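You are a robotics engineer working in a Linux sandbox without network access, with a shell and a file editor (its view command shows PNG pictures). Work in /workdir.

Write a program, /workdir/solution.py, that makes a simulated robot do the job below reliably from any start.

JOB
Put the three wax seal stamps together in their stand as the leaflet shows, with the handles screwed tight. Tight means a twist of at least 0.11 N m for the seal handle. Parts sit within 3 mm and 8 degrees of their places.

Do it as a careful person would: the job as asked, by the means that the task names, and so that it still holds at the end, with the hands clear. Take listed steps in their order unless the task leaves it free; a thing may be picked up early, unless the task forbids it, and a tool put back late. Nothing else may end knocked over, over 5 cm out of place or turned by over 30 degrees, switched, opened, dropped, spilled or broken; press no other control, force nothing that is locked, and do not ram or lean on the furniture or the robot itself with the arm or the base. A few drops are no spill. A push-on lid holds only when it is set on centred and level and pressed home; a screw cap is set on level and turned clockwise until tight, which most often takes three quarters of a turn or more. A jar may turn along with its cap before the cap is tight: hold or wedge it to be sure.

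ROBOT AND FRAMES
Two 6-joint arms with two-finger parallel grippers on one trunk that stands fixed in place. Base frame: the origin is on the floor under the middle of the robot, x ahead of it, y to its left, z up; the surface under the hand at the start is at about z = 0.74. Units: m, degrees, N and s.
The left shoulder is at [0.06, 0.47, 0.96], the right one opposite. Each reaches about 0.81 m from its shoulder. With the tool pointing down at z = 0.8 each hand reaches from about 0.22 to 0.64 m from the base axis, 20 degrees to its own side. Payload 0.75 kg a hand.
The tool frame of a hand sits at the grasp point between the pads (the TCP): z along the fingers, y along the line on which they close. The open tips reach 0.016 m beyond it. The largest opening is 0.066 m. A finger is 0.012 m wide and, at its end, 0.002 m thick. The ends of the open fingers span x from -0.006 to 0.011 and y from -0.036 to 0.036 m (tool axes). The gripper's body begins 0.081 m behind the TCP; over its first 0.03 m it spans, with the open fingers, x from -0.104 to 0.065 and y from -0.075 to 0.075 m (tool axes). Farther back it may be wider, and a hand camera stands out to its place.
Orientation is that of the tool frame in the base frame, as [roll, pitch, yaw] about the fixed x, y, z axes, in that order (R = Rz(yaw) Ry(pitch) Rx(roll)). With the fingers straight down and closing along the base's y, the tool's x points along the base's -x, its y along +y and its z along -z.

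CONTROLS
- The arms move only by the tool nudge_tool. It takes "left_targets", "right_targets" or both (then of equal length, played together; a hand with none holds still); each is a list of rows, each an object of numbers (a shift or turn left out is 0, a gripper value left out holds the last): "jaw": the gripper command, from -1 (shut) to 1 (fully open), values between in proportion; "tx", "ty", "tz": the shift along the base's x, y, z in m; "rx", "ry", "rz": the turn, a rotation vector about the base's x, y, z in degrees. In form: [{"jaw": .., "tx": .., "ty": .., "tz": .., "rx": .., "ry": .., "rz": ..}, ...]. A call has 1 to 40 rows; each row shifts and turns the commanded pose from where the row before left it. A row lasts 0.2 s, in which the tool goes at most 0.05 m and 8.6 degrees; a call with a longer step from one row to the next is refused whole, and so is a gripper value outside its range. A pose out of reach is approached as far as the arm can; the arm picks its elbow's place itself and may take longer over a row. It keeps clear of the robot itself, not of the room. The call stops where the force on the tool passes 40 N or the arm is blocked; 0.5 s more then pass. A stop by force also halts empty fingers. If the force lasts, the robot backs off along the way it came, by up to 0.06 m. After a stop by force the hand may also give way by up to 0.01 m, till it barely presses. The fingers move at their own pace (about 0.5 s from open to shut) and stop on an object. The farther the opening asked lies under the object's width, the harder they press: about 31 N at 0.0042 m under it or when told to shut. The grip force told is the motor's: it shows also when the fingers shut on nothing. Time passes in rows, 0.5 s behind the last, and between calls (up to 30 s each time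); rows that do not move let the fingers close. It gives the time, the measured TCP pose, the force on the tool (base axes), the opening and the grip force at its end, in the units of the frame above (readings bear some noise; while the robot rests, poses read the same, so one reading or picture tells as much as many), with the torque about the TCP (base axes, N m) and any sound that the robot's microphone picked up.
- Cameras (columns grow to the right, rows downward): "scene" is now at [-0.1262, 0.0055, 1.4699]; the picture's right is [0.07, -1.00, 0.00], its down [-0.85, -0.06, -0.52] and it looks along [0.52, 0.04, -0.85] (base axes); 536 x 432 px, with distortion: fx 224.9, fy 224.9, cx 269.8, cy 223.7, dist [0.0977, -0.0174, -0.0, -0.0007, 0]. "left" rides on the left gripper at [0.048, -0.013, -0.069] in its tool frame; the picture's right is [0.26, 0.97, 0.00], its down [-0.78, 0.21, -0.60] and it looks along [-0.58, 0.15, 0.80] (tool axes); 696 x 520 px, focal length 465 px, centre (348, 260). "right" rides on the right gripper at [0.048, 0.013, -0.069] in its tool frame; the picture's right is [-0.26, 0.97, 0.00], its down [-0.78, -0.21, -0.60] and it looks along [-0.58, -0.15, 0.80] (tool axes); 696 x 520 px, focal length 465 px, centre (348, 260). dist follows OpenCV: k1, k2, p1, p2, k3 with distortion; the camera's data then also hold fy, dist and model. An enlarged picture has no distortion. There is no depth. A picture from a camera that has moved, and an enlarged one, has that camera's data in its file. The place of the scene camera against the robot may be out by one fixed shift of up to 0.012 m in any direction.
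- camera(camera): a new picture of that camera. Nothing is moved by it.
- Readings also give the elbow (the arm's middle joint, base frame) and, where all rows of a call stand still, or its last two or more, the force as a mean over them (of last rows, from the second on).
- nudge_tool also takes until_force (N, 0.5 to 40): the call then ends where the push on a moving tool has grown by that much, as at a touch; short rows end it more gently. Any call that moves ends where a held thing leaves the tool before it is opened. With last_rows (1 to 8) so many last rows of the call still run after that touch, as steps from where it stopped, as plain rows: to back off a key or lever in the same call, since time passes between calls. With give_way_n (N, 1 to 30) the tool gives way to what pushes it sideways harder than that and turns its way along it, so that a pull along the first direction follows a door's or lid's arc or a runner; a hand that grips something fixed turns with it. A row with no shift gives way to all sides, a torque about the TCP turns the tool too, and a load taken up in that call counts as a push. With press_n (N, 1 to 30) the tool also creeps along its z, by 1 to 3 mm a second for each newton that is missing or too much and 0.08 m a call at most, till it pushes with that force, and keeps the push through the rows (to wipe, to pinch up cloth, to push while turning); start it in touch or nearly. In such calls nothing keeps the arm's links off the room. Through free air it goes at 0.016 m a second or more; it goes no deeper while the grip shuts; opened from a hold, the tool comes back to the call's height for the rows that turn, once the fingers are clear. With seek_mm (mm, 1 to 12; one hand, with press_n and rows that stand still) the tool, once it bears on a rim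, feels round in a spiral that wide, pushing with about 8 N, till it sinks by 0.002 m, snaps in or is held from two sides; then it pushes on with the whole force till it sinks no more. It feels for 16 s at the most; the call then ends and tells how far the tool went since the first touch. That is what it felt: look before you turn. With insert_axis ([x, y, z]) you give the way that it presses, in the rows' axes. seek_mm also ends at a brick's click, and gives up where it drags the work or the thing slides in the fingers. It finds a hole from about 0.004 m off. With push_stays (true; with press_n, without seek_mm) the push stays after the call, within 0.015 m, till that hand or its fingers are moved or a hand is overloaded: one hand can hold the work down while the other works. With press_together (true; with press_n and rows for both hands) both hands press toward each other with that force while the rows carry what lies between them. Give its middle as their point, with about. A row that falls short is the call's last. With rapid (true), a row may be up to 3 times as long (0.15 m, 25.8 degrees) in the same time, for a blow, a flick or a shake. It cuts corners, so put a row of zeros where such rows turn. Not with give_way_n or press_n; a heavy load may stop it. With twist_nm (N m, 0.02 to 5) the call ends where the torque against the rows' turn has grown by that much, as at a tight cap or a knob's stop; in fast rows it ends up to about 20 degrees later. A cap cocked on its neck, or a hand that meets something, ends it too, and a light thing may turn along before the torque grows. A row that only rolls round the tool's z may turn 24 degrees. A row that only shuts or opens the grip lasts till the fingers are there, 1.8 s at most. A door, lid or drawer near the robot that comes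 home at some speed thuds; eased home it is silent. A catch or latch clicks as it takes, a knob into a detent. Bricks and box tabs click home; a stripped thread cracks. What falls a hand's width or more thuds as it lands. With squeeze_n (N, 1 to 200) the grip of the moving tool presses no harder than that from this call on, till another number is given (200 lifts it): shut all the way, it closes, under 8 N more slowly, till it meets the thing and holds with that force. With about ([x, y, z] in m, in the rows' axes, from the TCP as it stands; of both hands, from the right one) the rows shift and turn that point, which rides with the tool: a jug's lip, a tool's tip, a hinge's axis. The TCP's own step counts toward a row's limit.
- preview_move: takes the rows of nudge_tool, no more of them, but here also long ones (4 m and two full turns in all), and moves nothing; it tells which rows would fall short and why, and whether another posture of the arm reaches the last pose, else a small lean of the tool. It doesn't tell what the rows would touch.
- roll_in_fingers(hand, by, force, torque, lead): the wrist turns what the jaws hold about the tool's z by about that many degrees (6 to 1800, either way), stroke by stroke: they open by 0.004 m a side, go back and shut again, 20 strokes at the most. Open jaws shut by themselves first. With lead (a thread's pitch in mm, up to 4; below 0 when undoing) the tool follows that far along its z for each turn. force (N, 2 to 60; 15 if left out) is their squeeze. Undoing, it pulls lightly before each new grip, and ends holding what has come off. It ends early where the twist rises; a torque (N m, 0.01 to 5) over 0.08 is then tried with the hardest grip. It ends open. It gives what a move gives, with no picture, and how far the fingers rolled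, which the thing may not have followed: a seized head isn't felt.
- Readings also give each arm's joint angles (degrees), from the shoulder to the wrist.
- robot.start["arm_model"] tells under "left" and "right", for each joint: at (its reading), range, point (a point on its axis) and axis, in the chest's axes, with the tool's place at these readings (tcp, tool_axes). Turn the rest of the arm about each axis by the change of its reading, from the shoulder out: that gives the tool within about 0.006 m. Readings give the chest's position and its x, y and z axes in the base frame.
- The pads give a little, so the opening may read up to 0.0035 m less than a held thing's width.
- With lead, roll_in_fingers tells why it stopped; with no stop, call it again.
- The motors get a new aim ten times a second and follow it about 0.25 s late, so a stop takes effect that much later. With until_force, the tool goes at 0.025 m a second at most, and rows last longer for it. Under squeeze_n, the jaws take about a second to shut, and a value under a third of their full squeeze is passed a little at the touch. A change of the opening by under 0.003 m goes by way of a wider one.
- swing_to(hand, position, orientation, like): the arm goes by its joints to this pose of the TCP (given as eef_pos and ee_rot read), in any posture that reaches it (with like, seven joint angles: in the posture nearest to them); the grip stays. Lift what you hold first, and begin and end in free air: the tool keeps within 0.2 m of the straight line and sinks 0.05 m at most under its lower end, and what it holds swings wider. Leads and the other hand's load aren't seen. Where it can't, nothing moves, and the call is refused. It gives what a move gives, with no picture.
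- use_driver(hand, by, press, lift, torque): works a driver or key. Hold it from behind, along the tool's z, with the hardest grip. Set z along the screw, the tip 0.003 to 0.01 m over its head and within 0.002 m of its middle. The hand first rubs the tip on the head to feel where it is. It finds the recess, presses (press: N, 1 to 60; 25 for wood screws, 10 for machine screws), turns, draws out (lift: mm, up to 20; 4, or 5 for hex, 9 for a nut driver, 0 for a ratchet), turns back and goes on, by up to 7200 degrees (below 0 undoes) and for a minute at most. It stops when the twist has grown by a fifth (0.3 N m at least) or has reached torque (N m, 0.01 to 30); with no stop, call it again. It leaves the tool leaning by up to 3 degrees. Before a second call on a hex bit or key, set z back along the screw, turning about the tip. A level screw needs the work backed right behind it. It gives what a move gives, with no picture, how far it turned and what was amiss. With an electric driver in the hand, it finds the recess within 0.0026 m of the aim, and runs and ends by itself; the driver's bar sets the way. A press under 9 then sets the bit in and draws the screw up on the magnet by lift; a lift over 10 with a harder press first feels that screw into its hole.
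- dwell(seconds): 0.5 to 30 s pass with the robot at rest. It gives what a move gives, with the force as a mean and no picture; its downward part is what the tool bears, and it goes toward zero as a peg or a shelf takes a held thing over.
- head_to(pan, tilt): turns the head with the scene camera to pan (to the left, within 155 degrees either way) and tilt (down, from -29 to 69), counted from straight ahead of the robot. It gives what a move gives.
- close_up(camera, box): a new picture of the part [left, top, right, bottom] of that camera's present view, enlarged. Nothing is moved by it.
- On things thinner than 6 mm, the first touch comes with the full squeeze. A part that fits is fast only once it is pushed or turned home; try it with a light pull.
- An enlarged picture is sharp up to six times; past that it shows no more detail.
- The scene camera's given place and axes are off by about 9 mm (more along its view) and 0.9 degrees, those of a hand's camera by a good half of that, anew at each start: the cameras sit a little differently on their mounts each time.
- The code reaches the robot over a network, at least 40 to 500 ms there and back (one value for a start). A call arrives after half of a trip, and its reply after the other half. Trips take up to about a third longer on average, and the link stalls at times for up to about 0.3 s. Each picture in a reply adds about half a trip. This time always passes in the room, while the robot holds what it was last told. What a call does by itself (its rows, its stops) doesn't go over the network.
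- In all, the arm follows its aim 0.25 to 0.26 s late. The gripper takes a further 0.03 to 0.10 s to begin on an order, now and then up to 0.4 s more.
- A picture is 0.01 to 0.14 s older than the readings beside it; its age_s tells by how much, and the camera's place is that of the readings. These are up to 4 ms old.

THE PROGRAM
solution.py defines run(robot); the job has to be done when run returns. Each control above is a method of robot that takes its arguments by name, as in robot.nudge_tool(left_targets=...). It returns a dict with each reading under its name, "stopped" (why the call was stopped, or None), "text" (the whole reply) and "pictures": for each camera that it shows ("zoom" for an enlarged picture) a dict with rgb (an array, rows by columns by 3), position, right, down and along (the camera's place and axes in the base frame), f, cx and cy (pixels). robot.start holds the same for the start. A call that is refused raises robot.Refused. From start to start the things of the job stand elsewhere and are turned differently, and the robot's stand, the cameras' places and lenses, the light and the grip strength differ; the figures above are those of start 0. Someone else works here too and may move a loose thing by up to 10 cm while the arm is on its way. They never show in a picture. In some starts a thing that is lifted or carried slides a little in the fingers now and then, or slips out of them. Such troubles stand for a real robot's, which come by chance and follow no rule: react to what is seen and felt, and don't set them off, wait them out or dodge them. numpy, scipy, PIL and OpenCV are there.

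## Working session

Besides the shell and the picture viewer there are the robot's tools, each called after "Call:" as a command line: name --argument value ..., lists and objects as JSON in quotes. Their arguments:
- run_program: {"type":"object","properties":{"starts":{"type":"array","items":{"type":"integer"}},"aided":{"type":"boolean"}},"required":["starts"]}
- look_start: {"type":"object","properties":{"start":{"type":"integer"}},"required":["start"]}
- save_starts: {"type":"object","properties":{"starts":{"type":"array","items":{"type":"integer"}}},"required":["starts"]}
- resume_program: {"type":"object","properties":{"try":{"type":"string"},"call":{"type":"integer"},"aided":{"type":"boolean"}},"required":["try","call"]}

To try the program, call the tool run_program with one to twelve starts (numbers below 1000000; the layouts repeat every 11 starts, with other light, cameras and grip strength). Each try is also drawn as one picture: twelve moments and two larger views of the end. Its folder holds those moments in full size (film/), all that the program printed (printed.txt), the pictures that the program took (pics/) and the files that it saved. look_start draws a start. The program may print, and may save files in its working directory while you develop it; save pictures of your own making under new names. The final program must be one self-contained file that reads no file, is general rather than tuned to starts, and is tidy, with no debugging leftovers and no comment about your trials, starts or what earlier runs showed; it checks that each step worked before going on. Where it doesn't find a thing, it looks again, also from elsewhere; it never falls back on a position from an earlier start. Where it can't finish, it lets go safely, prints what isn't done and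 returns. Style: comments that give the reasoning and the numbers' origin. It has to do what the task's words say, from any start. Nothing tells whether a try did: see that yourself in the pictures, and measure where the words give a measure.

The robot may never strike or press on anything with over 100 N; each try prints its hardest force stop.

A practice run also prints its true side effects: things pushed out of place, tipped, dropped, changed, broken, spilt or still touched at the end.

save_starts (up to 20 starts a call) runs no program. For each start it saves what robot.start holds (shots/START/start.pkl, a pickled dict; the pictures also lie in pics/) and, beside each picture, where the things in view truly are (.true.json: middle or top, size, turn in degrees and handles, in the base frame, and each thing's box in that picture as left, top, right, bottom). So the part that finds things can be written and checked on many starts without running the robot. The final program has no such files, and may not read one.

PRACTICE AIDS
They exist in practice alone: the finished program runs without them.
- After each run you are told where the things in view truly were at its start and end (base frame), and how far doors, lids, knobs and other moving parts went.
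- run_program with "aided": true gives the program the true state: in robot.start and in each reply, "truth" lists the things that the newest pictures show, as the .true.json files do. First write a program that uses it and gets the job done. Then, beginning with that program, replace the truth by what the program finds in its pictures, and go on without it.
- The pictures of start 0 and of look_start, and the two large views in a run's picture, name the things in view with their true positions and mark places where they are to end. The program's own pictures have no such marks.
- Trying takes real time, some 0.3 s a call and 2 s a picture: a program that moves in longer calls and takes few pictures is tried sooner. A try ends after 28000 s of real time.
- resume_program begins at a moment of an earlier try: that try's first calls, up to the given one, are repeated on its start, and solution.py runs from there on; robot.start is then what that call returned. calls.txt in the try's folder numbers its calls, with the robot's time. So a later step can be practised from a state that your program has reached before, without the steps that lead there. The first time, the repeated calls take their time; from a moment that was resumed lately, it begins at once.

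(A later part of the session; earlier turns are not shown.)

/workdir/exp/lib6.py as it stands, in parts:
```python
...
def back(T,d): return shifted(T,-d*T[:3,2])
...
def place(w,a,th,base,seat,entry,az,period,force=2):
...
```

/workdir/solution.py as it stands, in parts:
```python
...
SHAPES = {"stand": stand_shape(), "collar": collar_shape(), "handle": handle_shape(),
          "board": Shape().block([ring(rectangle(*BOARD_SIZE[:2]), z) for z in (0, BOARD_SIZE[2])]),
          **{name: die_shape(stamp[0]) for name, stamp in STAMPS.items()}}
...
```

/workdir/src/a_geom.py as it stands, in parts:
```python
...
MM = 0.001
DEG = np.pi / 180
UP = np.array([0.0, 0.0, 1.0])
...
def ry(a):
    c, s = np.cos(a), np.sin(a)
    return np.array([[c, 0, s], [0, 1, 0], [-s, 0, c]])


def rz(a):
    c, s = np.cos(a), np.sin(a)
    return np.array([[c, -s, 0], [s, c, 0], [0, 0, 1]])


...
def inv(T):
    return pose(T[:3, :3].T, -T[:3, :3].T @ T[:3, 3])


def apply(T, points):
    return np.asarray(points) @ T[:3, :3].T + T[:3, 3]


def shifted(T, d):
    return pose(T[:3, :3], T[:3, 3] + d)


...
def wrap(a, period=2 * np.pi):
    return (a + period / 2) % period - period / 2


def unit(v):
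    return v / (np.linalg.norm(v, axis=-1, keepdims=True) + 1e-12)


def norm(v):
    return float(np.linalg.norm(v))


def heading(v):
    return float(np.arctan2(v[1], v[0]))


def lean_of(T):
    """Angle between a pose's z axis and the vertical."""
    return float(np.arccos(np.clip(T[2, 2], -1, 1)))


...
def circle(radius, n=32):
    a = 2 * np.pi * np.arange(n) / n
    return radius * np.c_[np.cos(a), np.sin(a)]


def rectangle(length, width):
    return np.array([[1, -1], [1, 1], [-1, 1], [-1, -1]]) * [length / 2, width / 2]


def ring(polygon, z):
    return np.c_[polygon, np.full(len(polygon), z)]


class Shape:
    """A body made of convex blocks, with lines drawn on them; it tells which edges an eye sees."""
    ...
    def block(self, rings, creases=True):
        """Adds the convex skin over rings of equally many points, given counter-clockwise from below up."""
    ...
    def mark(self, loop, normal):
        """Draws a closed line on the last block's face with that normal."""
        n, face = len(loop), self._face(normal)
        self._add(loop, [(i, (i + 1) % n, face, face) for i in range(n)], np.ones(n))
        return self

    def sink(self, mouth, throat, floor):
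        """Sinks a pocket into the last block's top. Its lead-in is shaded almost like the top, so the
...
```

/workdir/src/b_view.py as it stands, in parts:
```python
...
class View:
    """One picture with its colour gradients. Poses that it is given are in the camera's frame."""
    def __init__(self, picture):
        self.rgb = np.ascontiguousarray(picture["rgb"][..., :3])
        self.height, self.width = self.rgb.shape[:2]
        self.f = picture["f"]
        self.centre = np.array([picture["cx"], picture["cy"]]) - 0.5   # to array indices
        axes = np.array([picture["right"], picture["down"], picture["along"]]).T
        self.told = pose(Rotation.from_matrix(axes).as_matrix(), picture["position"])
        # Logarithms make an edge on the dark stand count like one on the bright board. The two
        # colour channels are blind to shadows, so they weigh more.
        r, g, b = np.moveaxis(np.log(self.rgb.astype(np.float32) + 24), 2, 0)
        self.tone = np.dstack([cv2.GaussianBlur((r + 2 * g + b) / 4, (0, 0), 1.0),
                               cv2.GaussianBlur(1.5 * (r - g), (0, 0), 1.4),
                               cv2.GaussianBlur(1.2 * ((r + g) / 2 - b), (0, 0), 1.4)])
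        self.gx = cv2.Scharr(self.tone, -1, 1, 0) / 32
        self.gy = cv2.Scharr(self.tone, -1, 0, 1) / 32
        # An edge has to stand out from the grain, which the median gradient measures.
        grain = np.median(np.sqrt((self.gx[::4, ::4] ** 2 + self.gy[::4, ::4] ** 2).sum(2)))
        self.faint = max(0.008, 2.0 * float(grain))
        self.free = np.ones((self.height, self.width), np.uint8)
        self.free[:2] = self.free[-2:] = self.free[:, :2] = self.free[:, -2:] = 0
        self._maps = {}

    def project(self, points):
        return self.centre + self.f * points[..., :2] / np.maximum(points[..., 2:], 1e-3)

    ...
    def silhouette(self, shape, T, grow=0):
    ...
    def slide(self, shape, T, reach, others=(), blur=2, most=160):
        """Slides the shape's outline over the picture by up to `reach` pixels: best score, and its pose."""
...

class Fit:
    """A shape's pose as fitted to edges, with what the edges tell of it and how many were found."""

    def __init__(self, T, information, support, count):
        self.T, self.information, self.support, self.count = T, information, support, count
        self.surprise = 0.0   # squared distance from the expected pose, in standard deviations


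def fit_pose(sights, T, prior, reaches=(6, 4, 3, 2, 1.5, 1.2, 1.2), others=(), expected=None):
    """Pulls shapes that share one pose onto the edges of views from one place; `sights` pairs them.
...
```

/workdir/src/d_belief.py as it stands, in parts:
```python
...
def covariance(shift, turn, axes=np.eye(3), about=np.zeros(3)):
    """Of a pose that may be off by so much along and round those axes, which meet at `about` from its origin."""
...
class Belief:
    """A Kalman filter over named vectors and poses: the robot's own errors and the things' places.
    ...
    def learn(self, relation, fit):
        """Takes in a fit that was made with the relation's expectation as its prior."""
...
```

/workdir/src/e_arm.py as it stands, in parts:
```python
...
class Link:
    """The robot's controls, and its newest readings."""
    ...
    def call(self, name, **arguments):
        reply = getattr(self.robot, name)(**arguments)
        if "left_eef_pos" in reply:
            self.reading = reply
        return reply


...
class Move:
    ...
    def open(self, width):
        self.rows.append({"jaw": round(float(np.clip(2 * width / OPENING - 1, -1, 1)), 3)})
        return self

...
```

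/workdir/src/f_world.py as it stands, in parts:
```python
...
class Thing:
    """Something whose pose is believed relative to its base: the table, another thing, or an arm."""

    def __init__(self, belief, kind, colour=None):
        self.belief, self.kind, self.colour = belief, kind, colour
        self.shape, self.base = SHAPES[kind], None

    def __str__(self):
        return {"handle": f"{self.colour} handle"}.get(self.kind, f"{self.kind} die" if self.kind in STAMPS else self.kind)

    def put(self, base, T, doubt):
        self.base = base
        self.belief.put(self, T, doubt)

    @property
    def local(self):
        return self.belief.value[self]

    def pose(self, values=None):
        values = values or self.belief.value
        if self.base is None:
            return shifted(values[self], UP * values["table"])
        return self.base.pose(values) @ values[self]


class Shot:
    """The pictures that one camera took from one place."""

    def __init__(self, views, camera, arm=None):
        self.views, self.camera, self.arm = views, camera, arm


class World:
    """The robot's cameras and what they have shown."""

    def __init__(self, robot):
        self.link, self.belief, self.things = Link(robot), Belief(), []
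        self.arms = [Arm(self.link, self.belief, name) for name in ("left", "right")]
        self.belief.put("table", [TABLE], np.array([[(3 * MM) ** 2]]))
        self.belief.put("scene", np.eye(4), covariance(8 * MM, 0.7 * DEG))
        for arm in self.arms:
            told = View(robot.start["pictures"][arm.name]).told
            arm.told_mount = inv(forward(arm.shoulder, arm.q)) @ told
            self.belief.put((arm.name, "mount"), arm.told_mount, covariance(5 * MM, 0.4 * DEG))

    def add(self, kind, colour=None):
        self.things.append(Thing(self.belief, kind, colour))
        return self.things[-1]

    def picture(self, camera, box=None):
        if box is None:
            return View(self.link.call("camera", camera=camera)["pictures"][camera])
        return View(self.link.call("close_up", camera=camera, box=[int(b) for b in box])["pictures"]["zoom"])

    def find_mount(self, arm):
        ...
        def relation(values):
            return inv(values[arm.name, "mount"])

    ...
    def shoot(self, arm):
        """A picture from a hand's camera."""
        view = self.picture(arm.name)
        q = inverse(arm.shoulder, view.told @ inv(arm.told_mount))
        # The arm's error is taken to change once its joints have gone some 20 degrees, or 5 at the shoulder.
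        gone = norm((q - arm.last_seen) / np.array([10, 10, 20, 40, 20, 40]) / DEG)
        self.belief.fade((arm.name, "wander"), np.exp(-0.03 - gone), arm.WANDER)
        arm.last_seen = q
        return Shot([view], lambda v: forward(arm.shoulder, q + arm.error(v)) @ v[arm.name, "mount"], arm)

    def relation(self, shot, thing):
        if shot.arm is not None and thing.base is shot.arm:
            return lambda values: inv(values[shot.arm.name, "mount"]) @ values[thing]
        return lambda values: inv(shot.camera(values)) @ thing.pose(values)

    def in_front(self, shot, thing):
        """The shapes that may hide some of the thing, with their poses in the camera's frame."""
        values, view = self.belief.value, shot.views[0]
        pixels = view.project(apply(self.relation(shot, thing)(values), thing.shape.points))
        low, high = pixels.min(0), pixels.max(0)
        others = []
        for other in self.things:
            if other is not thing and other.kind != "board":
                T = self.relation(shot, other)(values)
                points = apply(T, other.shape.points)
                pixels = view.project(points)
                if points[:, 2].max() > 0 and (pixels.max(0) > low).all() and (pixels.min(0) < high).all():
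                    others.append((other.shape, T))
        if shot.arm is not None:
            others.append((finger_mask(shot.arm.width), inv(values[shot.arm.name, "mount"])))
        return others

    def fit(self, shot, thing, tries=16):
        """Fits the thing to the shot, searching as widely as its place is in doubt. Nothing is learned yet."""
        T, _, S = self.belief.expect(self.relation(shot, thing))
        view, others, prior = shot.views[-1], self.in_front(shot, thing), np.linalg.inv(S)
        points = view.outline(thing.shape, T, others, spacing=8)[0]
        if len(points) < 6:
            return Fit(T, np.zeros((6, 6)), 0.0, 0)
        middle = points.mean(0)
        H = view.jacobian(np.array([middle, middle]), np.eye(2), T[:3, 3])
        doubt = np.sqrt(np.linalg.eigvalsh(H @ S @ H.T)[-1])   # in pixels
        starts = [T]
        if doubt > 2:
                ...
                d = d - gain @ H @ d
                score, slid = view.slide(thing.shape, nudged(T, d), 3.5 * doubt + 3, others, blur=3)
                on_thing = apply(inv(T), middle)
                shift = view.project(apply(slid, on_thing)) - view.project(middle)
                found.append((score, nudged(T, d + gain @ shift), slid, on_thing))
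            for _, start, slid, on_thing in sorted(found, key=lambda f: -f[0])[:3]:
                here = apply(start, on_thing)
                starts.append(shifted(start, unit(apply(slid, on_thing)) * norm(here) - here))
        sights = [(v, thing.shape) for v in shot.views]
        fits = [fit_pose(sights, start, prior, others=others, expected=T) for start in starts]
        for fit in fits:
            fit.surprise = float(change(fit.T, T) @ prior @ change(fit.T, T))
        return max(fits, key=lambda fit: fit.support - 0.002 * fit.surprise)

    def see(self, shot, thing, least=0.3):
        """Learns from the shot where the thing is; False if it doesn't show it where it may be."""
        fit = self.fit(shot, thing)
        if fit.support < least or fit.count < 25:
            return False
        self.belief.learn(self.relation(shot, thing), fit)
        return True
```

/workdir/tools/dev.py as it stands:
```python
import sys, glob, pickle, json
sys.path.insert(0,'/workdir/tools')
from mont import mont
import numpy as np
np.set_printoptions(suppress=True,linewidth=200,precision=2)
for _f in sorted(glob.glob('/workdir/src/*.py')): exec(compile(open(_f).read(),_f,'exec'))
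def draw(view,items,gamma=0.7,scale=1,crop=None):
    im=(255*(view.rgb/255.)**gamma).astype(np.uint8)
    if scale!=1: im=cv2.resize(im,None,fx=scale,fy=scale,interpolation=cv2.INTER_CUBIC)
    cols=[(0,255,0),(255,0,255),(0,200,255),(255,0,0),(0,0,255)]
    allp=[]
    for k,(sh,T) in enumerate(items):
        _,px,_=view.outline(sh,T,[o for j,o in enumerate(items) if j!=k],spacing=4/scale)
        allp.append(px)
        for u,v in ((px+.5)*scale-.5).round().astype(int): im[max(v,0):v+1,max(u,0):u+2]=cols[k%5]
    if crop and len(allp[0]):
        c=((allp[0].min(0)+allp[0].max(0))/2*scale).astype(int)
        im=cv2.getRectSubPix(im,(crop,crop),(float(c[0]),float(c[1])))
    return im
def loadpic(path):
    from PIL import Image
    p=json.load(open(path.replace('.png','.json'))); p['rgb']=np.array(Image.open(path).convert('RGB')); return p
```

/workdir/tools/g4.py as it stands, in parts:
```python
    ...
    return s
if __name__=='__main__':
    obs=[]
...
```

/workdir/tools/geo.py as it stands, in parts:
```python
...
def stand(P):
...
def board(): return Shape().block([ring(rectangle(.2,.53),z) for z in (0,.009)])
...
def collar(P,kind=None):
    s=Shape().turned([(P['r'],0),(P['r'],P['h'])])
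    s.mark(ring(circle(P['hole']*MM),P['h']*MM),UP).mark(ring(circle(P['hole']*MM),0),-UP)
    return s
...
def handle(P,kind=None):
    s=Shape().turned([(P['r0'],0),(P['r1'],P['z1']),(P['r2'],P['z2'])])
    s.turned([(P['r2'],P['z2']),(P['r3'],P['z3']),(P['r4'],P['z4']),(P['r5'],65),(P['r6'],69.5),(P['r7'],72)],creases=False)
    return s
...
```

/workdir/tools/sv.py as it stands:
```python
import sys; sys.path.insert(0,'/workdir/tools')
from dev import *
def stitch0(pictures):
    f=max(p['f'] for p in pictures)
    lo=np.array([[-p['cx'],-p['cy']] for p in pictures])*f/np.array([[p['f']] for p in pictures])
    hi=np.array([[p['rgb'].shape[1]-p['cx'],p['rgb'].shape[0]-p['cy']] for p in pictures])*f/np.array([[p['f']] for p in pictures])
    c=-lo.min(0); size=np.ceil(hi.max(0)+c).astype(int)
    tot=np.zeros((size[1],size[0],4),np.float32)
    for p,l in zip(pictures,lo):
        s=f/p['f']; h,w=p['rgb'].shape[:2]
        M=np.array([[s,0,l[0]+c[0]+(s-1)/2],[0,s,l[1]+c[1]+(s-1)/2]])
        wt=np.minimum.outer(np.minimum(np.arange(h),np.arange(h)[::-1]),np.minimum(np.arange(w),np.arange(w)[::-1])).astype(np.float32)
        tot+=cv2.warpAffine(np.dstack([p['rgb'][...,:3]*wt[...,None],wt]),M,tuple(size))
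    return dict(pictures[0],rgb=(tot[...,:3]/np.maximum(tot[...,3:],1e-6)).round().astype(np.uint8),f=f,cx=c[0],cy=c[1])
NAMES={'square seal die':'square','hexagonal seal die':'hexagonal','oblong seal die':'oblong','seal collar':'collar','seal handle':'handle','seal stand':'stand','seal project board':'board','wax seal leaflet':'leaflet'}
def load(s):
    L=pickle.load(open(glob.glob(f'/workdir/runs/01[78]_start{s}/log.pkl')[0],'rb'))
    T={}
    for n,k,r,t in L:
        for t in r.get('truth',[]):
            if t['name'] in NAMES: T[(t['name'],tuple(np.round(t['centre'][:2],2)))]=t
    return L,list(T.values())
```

View /workdir/pics/m.png

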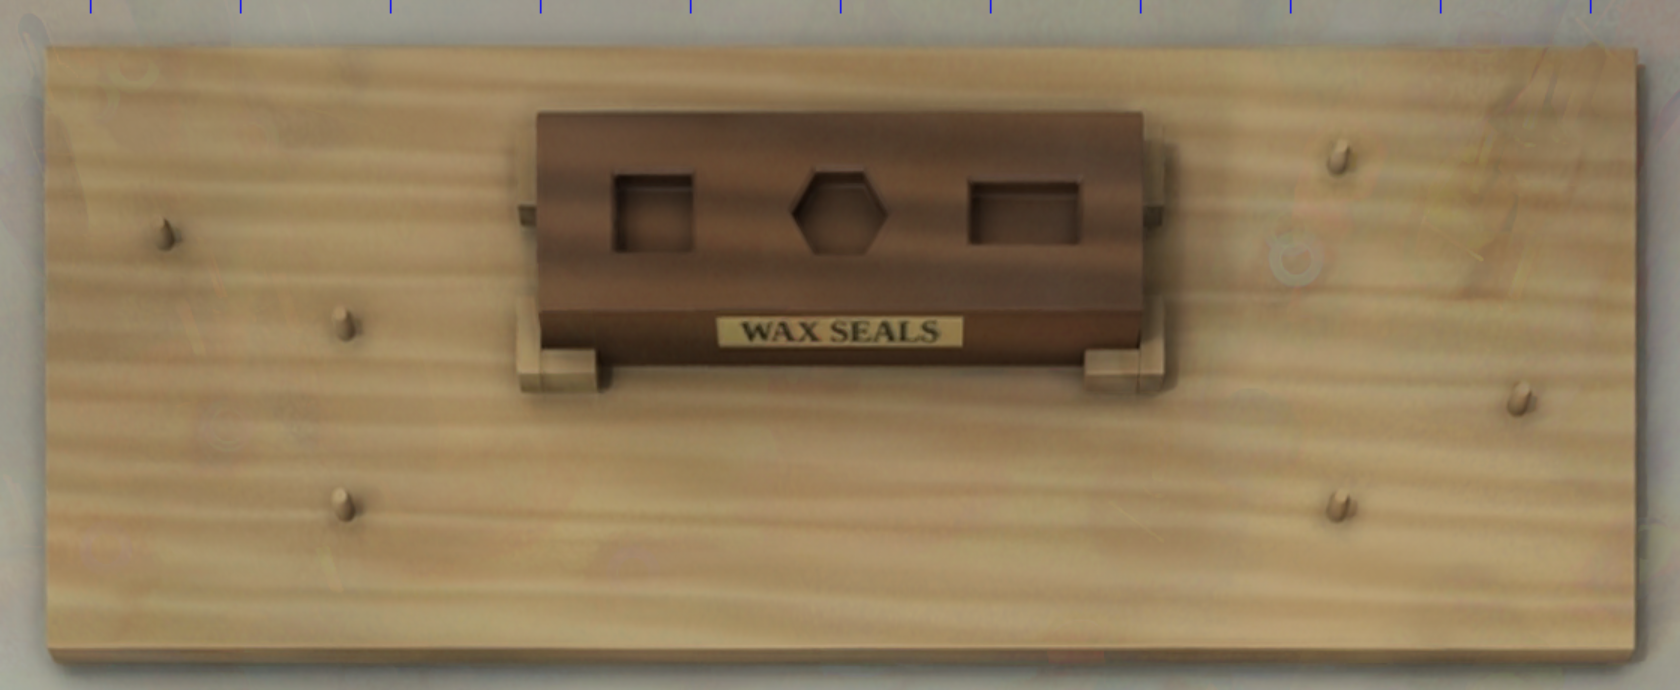

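```bash
cd /workdir; cp -r src src_v1; cat > src/c_things.py <<'E'


# ---------------------------------------------------------------- the things of the job
# Sizes are in mm, measured in enlarged pictures. Each thing's frame stands in the middle of its
# underside, z up its axis. The stand's x points away from its label, that is, away from the robot.

TABLE = 0.74
BOARD_TOP, STAND_TOP, POCKET_FLOOR = 9 * MM, 22 * MM, 16 * MM
BOSS, STUD = 21 * MM, 42 * MM   # heights on a die: where the collar comes to rest, and the stud's tip
COLLAR_LENGTH = 13 * MM


def hexagon(across_flats):
    return circle(across_flats / np.sqrt(3), 6) @ rz(np.pi / 2)[:2, :2].T


def grown(polygon, by):
    side = unit(np.roll(polygon, -1, 0) - polygon)
    after = np.c_[side[:, 1], -side[:, 0]]
    before = np.roll(after, 1, 0)
    return polygon + by * (after + before) / (1 + np.sum(after * before, 1))[:, None]


def slab(length, width, low, high, rounding=0, at=(0, 0)):
    """An obstacle: an upright prism with rounded corners, as its middle, half sizes and corner radius."""
    return np.array([*at, (low + high) / 2, length / 2, width / 2, (high - low) / 2, rounding]) * MM


def post(radius, low, high, at=(0, 0)):
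    return slab(2 * radius, 2 * radius, low, high, radius, at)


class Kind:
    """How a thing looks, what room it takes, how it can come to rest, and where it is gripped.

    `rests` pairs each way of lying on a level surface with the turn after which it looks the same.
    Parts are gripped on a round stretch, `grip` up their axis, where they are `width` thick.
    """

    def __init__(self, name, shape, solids, rests=((np.eye(3), 0),), tint=None, period=0, grip=0, width=0):
        self.name, self.shape, self.solids, self.tint = name, shape, np.array(solids), tint
        self.period, self.grip, self.width = period, grip * MM, width * MM
        self.middle = (shape.points.min(0) + shape.points.max(0)) / 2
        self.rests = [(self.resting(R), repeat) for R, repeat in rests]

    def resting(self, R):
        """Its pose when turned by R, with its middle over the origin and its lowest point at height 0."""
        return pose(R, np.r_[-(R @ self.middle)[:2], -(self.shape.points @ R[2]).min()])


def die_kind(name, outline, period, base):
    shape = (Shape().block([ring(outline * MM, z * MM) for z in (0.2, 11.8)])
             .turned([(8, 11.8), (8, 20.9)]).turned([(4, 20.9), (4, 40.3), (3.1, 42)]))
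    # On its side it lies on a face (90 degrees) or on an edge and the stud's tip (about 106).
    sides = (0, 90) if period == 180 else (0,)
    rests = [(np.eye(3), period * DEG)] + [(ry(98 * DEG) @ rz(side * DEG), 360 * DEG) for side in sides]
    kind = Kind(f"{name} die", shape, [base, post(8, 12, 21), post(4, 21, 42)], rests, "gold", period * DEG, 32, 8)
    kind.outline = outline * MM
    return kind


def handle_kind(colour, tint):
    profile = [(8.75, 0), (8.75, 10.5), (7.3, 20), (13.75, 42), (13.75, 63), (13.2, 65), (8.4, 69.5), (4.6, 72)]
    shape = Shape().turned(profile[:3]).turned(profile[2:], creases=False)
    return Kind(f"{colour} handle", shape, [post(9, 0, 28), post(13.75, 28, 72)],
                [(np.eye(3), 0), (ry(86 * DEG), 360 * DEG)], tint, 0, 50, 27.5)


def collar_kind():
    hole = circle(4.5 * MM)
    shape = Shape().turned([(9, 0), (9, 13)]).mark(ring(hole, COLLAR_LENGTH), UP).mark(ring(hole, 0), -UP)
    return Kind("collar", shape, [post(9, 0, 13)], [(np.eye(3), 0), (ry(90 * DEG), 180 * DEG)], None, 0, 10.3, 18)


# The leaflet's three stamps, from left to right: the pocket's place along the stand, the die and the handle.
STAMPS = [(60 * MM, die_kind("square", rectangle(24, 24), 90, slab(24, 24, 0, 12)), handle_kind("red", "red")),
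          (0.0, die_kind("hexagonal", hexagon(25.6), 60, post(14.8, 0, 12)), handle_kind("teal", "teal")),
          (-60 * MM, die_kind("oblong", rectangle(19, 34), 180, slab(19, 34, 0, 12)), handle_kind("yellow", "gold"))]


def stand_kind():
    # The rounded top edges show 0.9 mm below the top. A pocket is 0.6 mm wider all round than its
    # die, and has a lead-in of 1.6 mm.
    shape = Shape().block([ring(rectangle(64, 196) * MM, z * MM) for z in (0, 21.1)])
    for y, die, _ in STAMPS:
        wall = grown(die.outline, 0.6 * MM) + [0, y]
        shape.sink(ring(grown(wall, 1.6 * MM), 21.9 * MM), ring(wall, 20.3 * MM), ring(wall, POCKET_FLOOR))
    label = np.array([[-32.2, y, z] for y, z in ((40.1, 7.8), (-40.1, 7.8), (-40.1, 19), (40.1, 19))])
    shape.mark(label * MM, np.array([-1, 0, 0]))
    return Kind("stand", shape, [slab(64, 196, 0, 22), slab(82, 214, 0, 8)])   # the second is the corner blocks


def board_kind():
    pegs = [(35, 225), (5, 165), (-55, 165), (60, -165), (-20, -225), (-55, -165)]
    shape = Shape().block([ring(rectangle(200, 530) * MM, z) for z in (0, BOARD_TOP)])
    return Kind("board", shape, [slab(200, 530, 0, 9)] + [post(3.5, 9, 17, peg) for peg in pegs])


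def leaflet_kind():
    shape = Shape().block([ring(rectangle(1, 420) * MM, z * MM) for z in (0, 306)])
    return Kind("leaflet", shape, [slab(4, 420, 0, 306)], [(ry(29.5 * DEG), 0)])


STAND, BOARD, LEAFLET, COLLAR = stand_kind(), board_kind(), leaflet_kind(), collar_kind()
BOARD_FROM_STAND = pose(p=(-25 * MM, 0, -BOARD_TOP))


# ---------------------------------------------------------------- the hand, in the tool frame

FINGERTIP = 16.8 * MM


def finger_shape(opening):
    """Both fingers, as far back as the hand's camera sees them."""
    shape = Shape()
    for side in (1, -1):
        rings = []
        for z, (x0, x1), (y0, y1) in ((-25 * MM, (-16.6, 16.4), (4.06, 20.4)), (FINGERTIP, (-1.7, 8.3), (0, 1.6))):
            corners = np.array([(x1, y0), (x1, y1), (x0, y1), (x0, y0)]) * MM + [0, opening / 2]
            rings.append(ring((corners * [1, side])[::side], z))
        shape.block(rings)
    real = (shape.points[shape.edges[:, :2], 2] > 0).any(1)   # the cut at the back is no edge
    shape.edges, shape.crease, shape.owner, shape.mouth = (
        a[real] for a in (shape.edges, shape.crease, shape.owner, shape.mouth))
    return shape


def finger_mask(opening):
    """Both fingers at full length and a little too large, to keep their edges out of other things' fits."""
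    sections = np.array([(-60, -30, 30, 4, 34), (-25, -18, 18, 3.3, 21.5), (17.6, -2.5, 9.1, -0.5, 2.4)]) * MM
    shape = Shape()
    for side in (1, -1):
        rings = [ring(((np.array([(x1, y0), (x1, y1), (x0, y1), (x0, y0)]) + [0, opening / 2]) * [1, side])[::side], z)
                 for z, x0, x1, y0, y1 in sections]
        shape.block(rings[:2]).block(rings[1:])
    return shape
E
python3 - <<'E'
import re
p='/workdir/src/b_view.py'; s=open(p).read()
s=s.replace('''        self.free[:2] = self.free[-2:] = self.free[:, :2] = self.free[:, -2:] = 0
''','''        self.free[:2] = self.free[-2:] = self.free[:, :2] = self.free[:, -2:] = 0
        if "covered" in picture:
            self.free &= cv2.erode(picture["covered"].astype(np.uint8), np.ones((7, 7)))
''')
s=s.replace('''    def project(self, points):''','''    def tint(self, name):
        """From 0 to 1, how surely each pixel has that colour. Wood stays under 0.5 and 0.6 in the two
        colour channels, and a colour cast moves them by about 0.1."""
        red, yellow = self.tone[..., 1], self.tone[..., 2]
        excess = {"red": red - 0.55, "teal": -red - 0.25, "gold": np.minimum(yellow - 0.6, 0.9 - red)}[name]
        return np.clip(excess / 0.25, 0, 1)

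    def roundness(self, radius):
        """High where edges of all directions lie within that radius, as at a small round thing."""
        xx, xy, yy = (self.gx ** 2).sum(2), (self.gx * self.gy).sum(2), (self.gy ** 2).sum(2)
        xx, xy, yy = (cv2.GaussianBlur(m / (xx + yy + (2 * self.faint) ** 2), (0, 0), 0.7 * radius) for m in (xx, xy, yy))
        return (xx + yy) / 2 - np.hypot((xx - yy) / 2, xy)

    def project(self, points):''')
s=s.replace('''class Fit:''','''def stitched(pictures):
    """One picture out of enlarged ones that a camera took from one place."""
    f = max(p["f"] for p in pictures)
    corners = np.array([(np.array([(0, 0), p["rgb"].shape[1::-1]]) - (p["cx"], p["cy"])) * f / p["f"] for p in pictures])
    centre = -corners.min((0, 1))
    size = tuple(np.ceil(corners.max((0, 1)) + centre).astype(int).tolist())
    total = 0
    for picture, (u, v) in zip(pictures, corners[:, 0] + centre):
        scale = f / picture["f"]
        inward = [np.minimum(np.arange(n), np.arange(n)[::-1]) for n in picture["rgb"].shape[:2]]
        weight = np.minimum.outer(*inward).astype(np.float32)[..., None]   # fades the seams
        warp = np.array([[scale, 0, u + (scale - 1) / 2], [0, scale, v + (scale - 1) / 2]])
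        total = total + cv2.warpAffine(np.dstack([picture["rgb"][..., :3] * weight, weight]), warp, size)
    rgb = (total[..., :3] / np.maximum(total[..., 3:], 1e-6)).round().astype(np.uint8)
    return dict(pictures[0], rgb=rgb, covered=total[..., 3] > 0, f=f, cx=centre[0], cy=centre[1])


class Fit:''')
open(p,'w').write(s)
p='/workdir/src/f_world.py'; s=open(p).read()
s=s.replace('''    def __init__(self, belief, kind, colour=None):
        self.belief, self.kind, self.colour = belief, kind, colour
        self.shape, self.base = SHAPES[kind], None

    def __str__(self):
        return {"handle": f"{self.colour} handle"}.get(self.kind, f"{self.kind} die" if self.kind in STAMPS else self.kind)

    def put(self, base, T, doubt):
        self.base = base
        self.belief.put(self, T, doubt)
''','''    def __init__(self, belief, kind):
        self.belief, self.kind, self.shape = belief, kind, kind.shape
        self.base, self.found = None, False

    def __str__(self):
        return self.kind.name

    def put(self, base, T, doubt):
        self.base, self.found = base, True
        self.belief.put(self, T, doubt)
''')
s=s.replace('''        self.link, self.belief, self.things = Link(robot), Belief(), []
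''','''        self.link, self.belief = Link(robot), Belief()
        self.stand, self.board, self.leaflet = (Thing(self.belief, kind) for kind in (STAND, BOARD, LEAFLET))
        self.dies = [Thing(self.belief, die) for _, die, _ in STAMPS]
        self.collars = [Thing(self.belief, COLLAR) for _ in STAMPS]
        self.handles = [Thing(self.belief, handle) for _, _, handle in STAMPS]
        self.parts = self.dies + self.collars + self.handles
''')
s=s.replace('''    def add(self, kind, colour=None):
        self.things.append(Thing(self.belief, kind, colour))
        return self.things[-1]

    def picture(self, camera, box=None):
        if box is None:
            return View(self.link.call("camera", camera=camera)["pictures"][camera])
        return View(self.link.call("close_up", camera=camera, box=[int(b) for b in box])["pictures"]["zoom"])
''','''    @property
    def things(self):
        """All whose place is known."""
        return [thing for thing in [self.stand, self.board, self.leaflet] + self.parts if thing.found]

    def picture(self, camera):
        return View(self.link.call("camera", camera=camera)["pictures"][camera])

    def overlook(self, points):
        """The scene camera's sharpest view of all these points, from as many enlargements as that takes."""
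        whole = self.link.call("camera", camera="scene")["pictures"]["scene"]
        axes = np.array([whole["right"], whole["down"], whole["along"]])
        lens = np.array([[whole["f"], 0, whole["cx"]], [0, whole.get("fy", whole["f"]), whole["cy"]], [0, 0, 1]])
        pixels = cv2.projectPoints((points - whole["position"]) @ axes.T, np.zeros(3), np.zeros(3), lens,
                                   np.array(whole.get("dist", [0] * 5), float))[0][:, 0]
        size = np.array(whole["rgb"].shape[1::-1])
        tile = np.ceil(size / 6)
        low, high = pixels.min(0).clip(0, size), pixels.max(0).clip(0, size)
        counts = np.ceil((high - low) / (tile - 4)).astype(int).clip(1)
        pictures = []
        for k in np.ndindex(*counts):
            corner = ((low + high - tile) / 2 + (k - (counts - 1) / 2) * (tile - 4)).clip(0, size - tile)
            box = np.r_[corner, corner + tile].astype(int).tolist()
            pictures.append(self.link.call("close_up", camera="scene", box=box)["pictures"]["zoom"])
        view = View(stitched(pictures))
        return Shot(view, lambda values: view.told @ values["scene"])
''')
s=s.replace('''    """The pictures that one camera took from one place."""

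    def __init__(self, views, camera, arm=None):
        self.views, self.camera, self.arm = views, camera, arm''','''    """A picture, with its camera's pose as a function of what is believed."""

    def __init__(self, view, camera, arm=None):
        self.view, self.camera, self.arm = view, camera, arm''')
s=s.replace('Shot([view],','Shot(view,').replace('shot.views[0]','shot.view').replace('shot.views[-1]','shot.view')
s=s.replace('''        sights = [(v, thing.shape) for v in shot.views]
        fits = [fit_pose(sights, start''','''        fits = [fit_pose([(view, thing.shape)], start''')
s=s.replace('other.kind != "board"','other is not self.leaflet')
open(p,'w').write(s)
E
cat > src/g_find.py <<'E'


# ---------------------------------------------------------------- finding things whose place is unknown

WORK_AREA = np.array([[0.22, -0.42], [0.78, 0.48]])   # the table, as far as the hands can work on it


def within(thing, point, margin=0.0):
    """Whether a point lies over the stand or the board."""
    return bool((np.abs(apply(inv(thing.pose()), point)[:2]) < thing.kind.solids[0, 3:5] + margin).all())


def peaks(image, radius, least, most):
    """Pixels of the highest local maxima."""
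    v, u = np.nonzero((image >= cv2.dilate(image, np.ones((2 * radius + 1,) * 2))) & (image > least))
    found = []
    for k in np.argsort(-image[v, u]):
        if len(found) < most and all(np.hypot(u[k] - a, v[k] - b) > radius for a, b in found):
            found.append((u[k], v[k]))
    return np.array(found, float)


class Sighting:
    """A way to explain a patch of a picture: a kind of thing in a pose."""

    def __init__(self, kind, T, fit, score):
        self.kind, self.T, self.fit, self.score = kind, T, fit, score
        self.middle = apply(T, kind.middle)


class Search:
    """Goes through one shot for things, trying each in every way that it may rest."""

    def __init__(self, world, shot):
        self.world, self.shot, self.view = world, shot, shot.view
        self.camera = shot.camera(world.belief.value)
        self.back, self.table = inv(self.camera), float(world.belief.value["table"][0])
        self.tints = {name: self.view.tint(name) for name in ("red", "teal", "gold")}

    def on_level(self, pixel, z):
        ray = self.camera[:3, :3] @ self.view.ray(pixel)
        return self.camera[:3, 3] + ray * (z - self.camera[2, 3]) / min(ray[2], -1e-3)

    def rested(self, kind, rest, pixel):
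        """The resting pose moved to where its middle shows at that pixel, on whatever surface is there."""
        height = apply(rest, kind.middle)[2]
        level = self.table + (BOARD_TOP if kind is STAND else 0)
        if kind.width:
            for thing, top in ((self.world.board, BOARD_TOP), (self.world.stand, BOARD_TOP + STAND_TOP)):
                if within(thing, self.on_level(pixel, self.table + top + height), 1 * MM):
                    level = self.table + top
        return shifted(rest, np.r_[self.on_level(pixel, level + height)[:2], level])

    def others(self, T):
        """The known things that may hide some of a thing at that pose."""
        return [(thing.shape, self.back @ thing.pose()) for thing in self.world.things if thing is not self.world.leaflet
                and (not thing.kind.width or norm(thing.pose()[:3, 3] - T[:3, 3]) < 0.15)]

    def doubt(self, kind, T, shift, yaw, uneven):
        return covariance([shift, shift, 4 * MM if uneven else 0.3 * MM], np.array([0.3 + uneven, 0.3 + uneven, yaw]) * DEG,
                          about=T[:3, :3] @ kind.middle)

    def fitted(self, kind, T, uneven=0):
        """Fits a guess; `uneven` is by how many degrees it may be tilted out of its resting pose."""
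        turn = np.kron(np.eye(2), self.back[:3, :3])
        prior = np.linalg.inv(turn @ self.doubt(kind, T, 20 * MM, 10, uneven) @ turn.T)
        fit = fit_pose([(self.view, kind.shape)], self.back @ T, prior, (4, 3, 2, 1.5, 1.2), self.others(T))
        score = fit.support if fit.count >= 15 else 0.0
        if kind.width and score:
            inside, around = (self.view.silhouette(kind.shape, fit.T, grow) for grow in (-1, 5))
            around &= ~self.view.silhouette(kind.shape, fit.T, 2)
            if not inside.any():
                score = 0.0
            elif kind.tint:   # it has to fill its colour's patch, and no less
                tint = self.tints[kind.tint]
                score *= tint[inside].mean() * (1 - tint[around].mean())
            else:
                score *= 1 - sum(tint[inside].mean() for tint in self.tints.values())
        sighting = Sighting(kind, self.camera @ fit.T, fit, score)
        sighting.uneven = uneven
        return sighting

    def sightings(self, kind, pixel, reach, yaws=None):
        """The best few poses of such a thing within `reach` pixels of that one."""
        found = []
        for number, (rest, repeat) in enumerate(kind.rests):
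            slid = []
            for yaw in np.arange(0, repeat + 1e-9 * (not repeat) - 1e-12, 15 * DEG) if yaws is None else yaws:
                turned = pose(rz(yaw)) @ rest
                score, T = self.view.slide(kind.shape, self.back @ self.rested(kind, turned, pixel), reach)
                slid.append((score, self.rested(kind, turned, self.view.project(apply(T, kind.middle)))))
            for score, T in sorted(slid, key=lambda s: -s[0])[:2]:
                if score > 0.3:
                    found.append(self.fitted(kind, T, 6 if number else 0))
        return found

    def accept(self, thing, sighting):
        T = sighting.T
        thing.put(None, shifted(T, -UP * self.table), self.doubt(thing.kind, T, 0.1, 30, sighting.uneven))
        self.world.belief.learn(self.world.relation(self.shot, thing), sighting.fit)

    def large(self, thing, xs, least):
        """Looks for the stand or the leaflet, which face the robot."""
        best = None
        for x, y in itertools.product(xs, (-0.15, 0, 0.15)):
            height = apply(thing.kind.rests[0][0], thing.kind.middle)[2]
            pixel = self.view.project(apply(self.back, (x, y, self.table + height)))
            for sighting in self.sightings(thing.kind, pixel, 120, np.arange(-24, 25, 2) * DEG):
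                if sighting.score > (best.score if best else least):
                    best = sighting
        if best:
            self.accept(thing, best)
        return best

    def open_ground(self):
        """The pixels where a lost part may show: over the work area, and not on a known part or the leaflet."""
        (x0, y0), (x1, y1) = WORK_AREA
        u, v = np.meshgrid(np.arange(self.view.width), np.arange(self.view.height))
        rays = np.dstack([(u - self.view.centre[0]) / self.view.f, (v - self.view.centre[1]) / self.view.f,
                          np.ones(u.shape)]) @ self.camera[:3, :3].T
        x, y = (self.camera[k, 3] + rays[..., k] * (self.table + 0.02 - self.camera[2, 3])
                / np.minimum(rays[..., 2], -1e-3) for k in (0, 1))
        ground = (x > x0) & (x < x1) & (y > y0) & (y < y1) & (self.view.free > 0)
        for thing in self.world.things:
            if thing.kind.width or thing is self.world.leaflet:
                ground &= ~self.view.silhouette(thing.shape, self.back @ thing.pose())
        return ground

    def parts(self):
        """Looks for the parts whose place is unknown; the coloured ones first, as they may hide a collar."""
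        scale = self.view.f / norm(self.on_level(self.view.centre, self.table) - self.camera[:3, 3])   # pixels a metre
        radius = int(min(9 * MM * scale, 40))
        for tint in ("red", "teal", "gold", None):
            lost = [part for part in self.world.parts if not part.found and part.kind.tint == tint]
            if not lost:
                continue
            if tint:
                seeds = peaks(cv2.GaussianBlur(self.tints[tint], (0, 0), radius) * self.open_ground(), 2 * radius, 0.3, 8)
            else:
                seeds = peaks(self.view.roundness(radius) * self.open_ground(), radius, 0.02, 40)
            reach = 2.5 * radius if tint else radius
            sightings = [s for kind in {part.kind: 0 for part in lost} for seed in seeds for s in self.sightings(kind, seed, reach)]
            self.dbg = getattr(self, "dbg", []) + sightings
            for sighting in sorted(sightings, key=lambda s: -s.score):
                part = next((part for part in lost if part.kind is sighting.kind and not part.found), None)
                taken = any(other.found and norm(apply(other.pose(), other.kind.middle) - sighting.middle) < 16 * MM
                            for other in self.world.parts)
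                if part and not taken and sighting.score > 0.2:
                    part.score = sighting.score
                    self.accept(part, sighting)
E
cat > tools/t1.py <<'E'
import sys,time; sys.path.insert(0,'/workdir/tools')
from sv import *
class R: pass
def world(s):
    L,T=load(s); r=R(); r.start=L[0][2]; w=World(r)
    v=View(stitched([r['pictures']['zoom'] for n,k,r,t in L if n=='close_up']))
    return w,Shot(v,lambda values: v.told@values['scene']),T
if __name__=='__main__':
  for s in map(int,sys.argv[1:]):
    t0=time.time(); w,shot,T=world(s)
    b=Search(w,shot).large(w.stand,(.5,.62),.3)
    w.board.put(w.stand,BOARD_FROM_STAND,covariance([.001,.001,.0002],np.array([.05,.05,.4])*DEG)); ok=w.see(shot,w.board)
    S=Search(w,shot); l=S.large(w.leaflet,(.75,.85),.2); t1=time.time()
    S.parts()
    st=[t for t in T if t['name']=='seal stand'][0]; off=np.r_[st['centre'][:2],.749]-w.stand.pose()[:3,3]
    fix=pose(p=np.r_[st['centre'][:2],.749])@inv(w.stand.pose())
    print(s,'stand %.2f'%b.score,ok,'leaf %.2f'%l.score,w.leaflet.pose()[:2,3],'%.1f %.1fs'%(t1-t0,time.time()-t1))
    out=[]
    for p in w.parts:
        if not p.found: out.append(f'{p} MISSING'); continue
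        m=apply(fix@p.pose(),p.kind.middle); t=min((t for t in T if NAMES[t['name']] in p.kind.name),key=lambda t:norm(t['centre']-m))
        alt=max([x.score for x in S.dbg if x.kind is not p.kind and norm(x.middle-apply(p.pose(),p.kind.middle))<.016]+[0])
        out.append('%s %.2f/%.2f e%.0f t%.0f/%d'%(p.kind.name[:3],p.score,alt,norm(m-t['centre'])*1e3,lean_of(p.pose())/DEG,t['tilt'])+(' y%.0f'%(wrap(heading(p.pose()[:3,0])-(t['yaw']+90)*DEG,p.kind.period)/DEG) if p.kind.period else ''))
    fp=[(round(x.score,2),x.kind.name[:3],x.middle[:2]) for x in sorted(S.dbg,key=lambda x:-x.score) if all(norm(x.middle-apply(p.pose(),p.kind.middle))>.016 for p in w.parts if p.found)][:2]
    print('   ',' | '.join(out)); print('    false',fp)
    cv2.imwrite(f'pics/det{s}.png',draw(shot.view,[(t.shape,S.back@t.pose()) for t in w.things])[...,::-1])
E
(python3 tools/t1.py 22 23 24 25 26 27 > /tmp/a.txt 2>&1 &  python3 tools/t1.py 28 29 30 31 32 > /tmp/b.txt 2>&1; wait); cat /tmp/a.txt /tmp/b.txt
```

```text
22 stand 0.61 True leaf 0.56 [0.68 0.01] 2.3 4.1s
    squ 0.52/0.33 e3 t0/0 y-1 | hex 0.54/0.35 e5 t0/0 y1 | obl 0.53/0.28 e2 t0/0 y-0 | col 0.67/0.00 e144 t89/0 | col 0.65/0.00 e5 t0/0 | col 0.60/0.00 e73 t91/0 | red 0.66/0.00 e16 t0/0 | tea 0.67/0.00 e3 t0/0 | yel 0.63/0.00 e5 t0/0
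    false [(np.float32(0.61), 'tea', array([0.6 , 0.24])), (np.float32(0.61), 'tea', array([0.6 , 0.24]))]
23 stand 0.72 True leaf 0.83 [ 0.67 -0.  ] 2.1 3.5s
    squ 0.50/0.33 e2 t0/0 y0 | hex 0.50/0.35 e1 t0/0 y-1 | obl 0.50/0.22 e3 t0/0 y0 | col 0.75/0.00 e1 t0/0 | col 0.56/0.00 e147 t86/0 | col 0.56/0.00 e255 t91/0 | red 0.72/0.00 e2 t0/0 | tea 0.66/0.00 e2 t0/0 | yel 0.68/0.00 e1 t0/0
    false [(np.float32(0.65), 'red', array([ 0.6 , -0.22])), (np.float32(0.6), 'yel', array([ 0.52, -0.14]))]
24 stand 0.76 True leaf 0.75 [ 0.7  -0.01] 2.0 3.6s
    squ 0.53/0.37 e1 t0/0 y2 | hex 0.58/0.44 e1 t0/0 y-1 | obl 0.58/0.28 e2 t0/0 y-1 | col 0.74/0.00 e1 t0/0 | col 0.67/0.00 e206 t87/0 | col 0.66/0.00 e1 t0/0 | red 0.67/0.00 e1 t88/87 | tea 0.62/0.00 e3 t0/0 | yel 0.67/0.00 e1 t0/0
    false [(np.float32(0.55), 'col', array([0.38, 0.22])), (np.float32(0.55), 'col', array([ 0.53, -0.04]))]
25 stand 0.73 True leaf 0.68 [ 0.76 -0.07] 1.9 3.9s
    squ 0.49/0.38 e1 t0/0 y-2 | hex 0.44/0.34 e1 t0/0 y-3 | obl 0.45/0.23 e1 t0/0 y1 | col 0.67/0.00 e2 t0/0 | col 0.63/0.00 e104 t87/0 | col 0.62/0.00 e3 t89/90 | red 0.44/0.00 e6 t85/95 | tea 0.66/0.00 e1 t0/0 | yel 0.69/0.00 e2 t0/0
    false [(np.float32(0.6), 'tea', array([0.58, 0.28])), (np.float32(0.6), 'tea', array([0.58, 0.28]))]
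26 stand 0.71 True leaf 0.70 [0.69 0.03] 2.0 4.2s
    squ 0.50/0.35 e1 t0/0 y1 | hex 0.23/0.22 e5 t0/25 y3 | obl 0.55/0.32 e1 t0/0 y-0 | col 0.74/0.00 e0 t0/0 | col 0.71/0.00 e142 t87/0 | col 0.70/0.00 e1 t0/0 | red 0.66/0.00 e2 t82/90 | tea 0.63/0.00 e1 t0/0 | yel 0.63/0.00 e1 t0/0
    false [(np.float32(0.63), 'col', array([ 0.67, -0.18])), (np.float32(0.59), 'col', array([0.37, 0.07]))]
27 stand 0.65 True leaf 0.69 [0.71 0.01] 2.2 4.3s
    squ 0.38/0.30 e1 t0/0 y4 | hex 0.34/0.28 e1 t0/0 y1 | obl 0.39/0.21 e1 t0/0 y0 | col 0.62/0.00 e1 t0/0 | col 0.61/0.00 e92 t92/0 | col 0.55/0.00 e128 t92/0 | red 0.57/0.00 e0 t0/0 | tea 0.62/0.00 e1 t0/0 | yel 0.67/0.10 e1 t83/83
    false [(np.float32(0.6), 'tea', array([0.55, 0.28])), (np.float32(0.54), 'col', array([0.54, 0.08]))]
28 stand 0.67 True leaf 0.54 [ 0.68 -0.06] 2.8 4.6s
    squ 0.53/0.38 e1 t0/0 y2 | hex 0.46/0.29 e3 t0/0 y1 | obl 0.51/0.24 e2 t0/0 y1 | col 0.74/0.00 e0 t0/0 | col 0.72/0.00 e1 t0/0 | col 0.63/0.00 e136 t85/0 | red 0.69/0.00 e1 t0/0 | tea 0.70/0.00 e3 t0/0 | yel 0.66/0.00 e1 t0/0
    false [(np.float32(0.62), 'col', array([ 0.4, -0.2])), (np.float32(0.62), 'col', array([ 0.4, -0.2]))]
29 stand 0.72 True leaf 0.69 [ 0.68 -0.01] 2.1 3.6s
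    squ 0.44/0.36 e3 t0/0 y5 | hex 0.46/0.32 e1 t0/0 y1 | obl 0.55/0.30 e7 t92/0 y4 | col 0.66/0.00 e146 t88/0 | col 0.66/0.00 e0 t0/0 | col 0.64/0.00 e2 t0/0 | red 0.68/0.00 e2 t0/0 | tea 0.67/0.00 e1 t0/0 | yel 0.61/0.00 e2 t0/0
    false [(np.float32(0.62), 'col', array([0.34, 0.13])), (np.float32(0.62), 'col', array([0.34, 0.13]))]
30 stand 0.68 True leaf 0.70 [0.75 0.04] 1.9 3.6s
    squ 0.50/0.33 e1 t0/0 y-0 | hex 0.53/0.38 e1 t0/0 y-0 | obl 0.46/0.27 e1 t0/0 y-2 | col 0.74/0.00 e1 t0/0 | col 0.60/0.00 e113 t85/90 | col 0.59/0.00 e1 t0/0 | red 0.67/0.00 e0 t0/0 | tea 0.68/0.00 e1 t0/0 | yel 0.66/0.00 e1 t0/0
    false [(np.float32(0.6), 'yel', array([ 0.56, -0.18])), (np.float32(0.57), 'col', array([ 0.56, -0.02]))]
31 stand 0.67 True leaf 0.73 [0.7  0.07] 2.0 3.9s
    squ 0.46/0.29 e1 t0/0 y-0 | hex 0.46/0.40 e1 t0/0 y-0 | obl 0.56/0.30 e1 t0/0 y0 | col 0.57/0.00 e1 t0/0 | col 0.55/0.00 e1 t0/0 | col 0.54/0.00 e213 t87/0 | red 0.70/0.00 e2 t0/0 | tea 0.65/0.00 e2 t0/0 | yel 0.68/0.00 e2 t0/0
    false [(np.float32(0.54), 'col', array([ 0.53, -0.02])), (np.float32(0.53), 'col', array([ 0.53, -0.02]))]
32 stand 0.59 True leaf 0.69 [ 0.71 -0.1 ] 2.2 4.7s
    squ 0.44/0.29 e2 t0/0 y-0 | hex 0.46/0.42 e1 t0/0 y1 | obl 0.46/0.28 e2 t0/0 y-1 | col 0.70/0.00 e1 t0/0 | col 0.62/0.00 e3 t89/90 | col 0.60/0.00 e162 t91/90 | red 0.69/0.00 e1 t0/0 | tea 0.61/0.00 e1 t0/0 | yel 0.67/0.00 e2 t0/0
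    false [(np.float32(0.68), 'red', array([ 0.6, -0.3])), (np.float32(0.68), 'red', array([ 0.6, -0.3]))]
```

```bash
cd /workdir; python3 - <<'E'
import cv2,numpy as np
ims=[cv2.imread(f'pics/det{s}.png')[130:650,330:1300] for s in (22,23,26,27,29,31)]
cv2.imwrite('pics/m.png',np.vstack([np.hstack(ims[i:i+2]) for i in (0,2,4)]))
E
```

```text
(no output)
```

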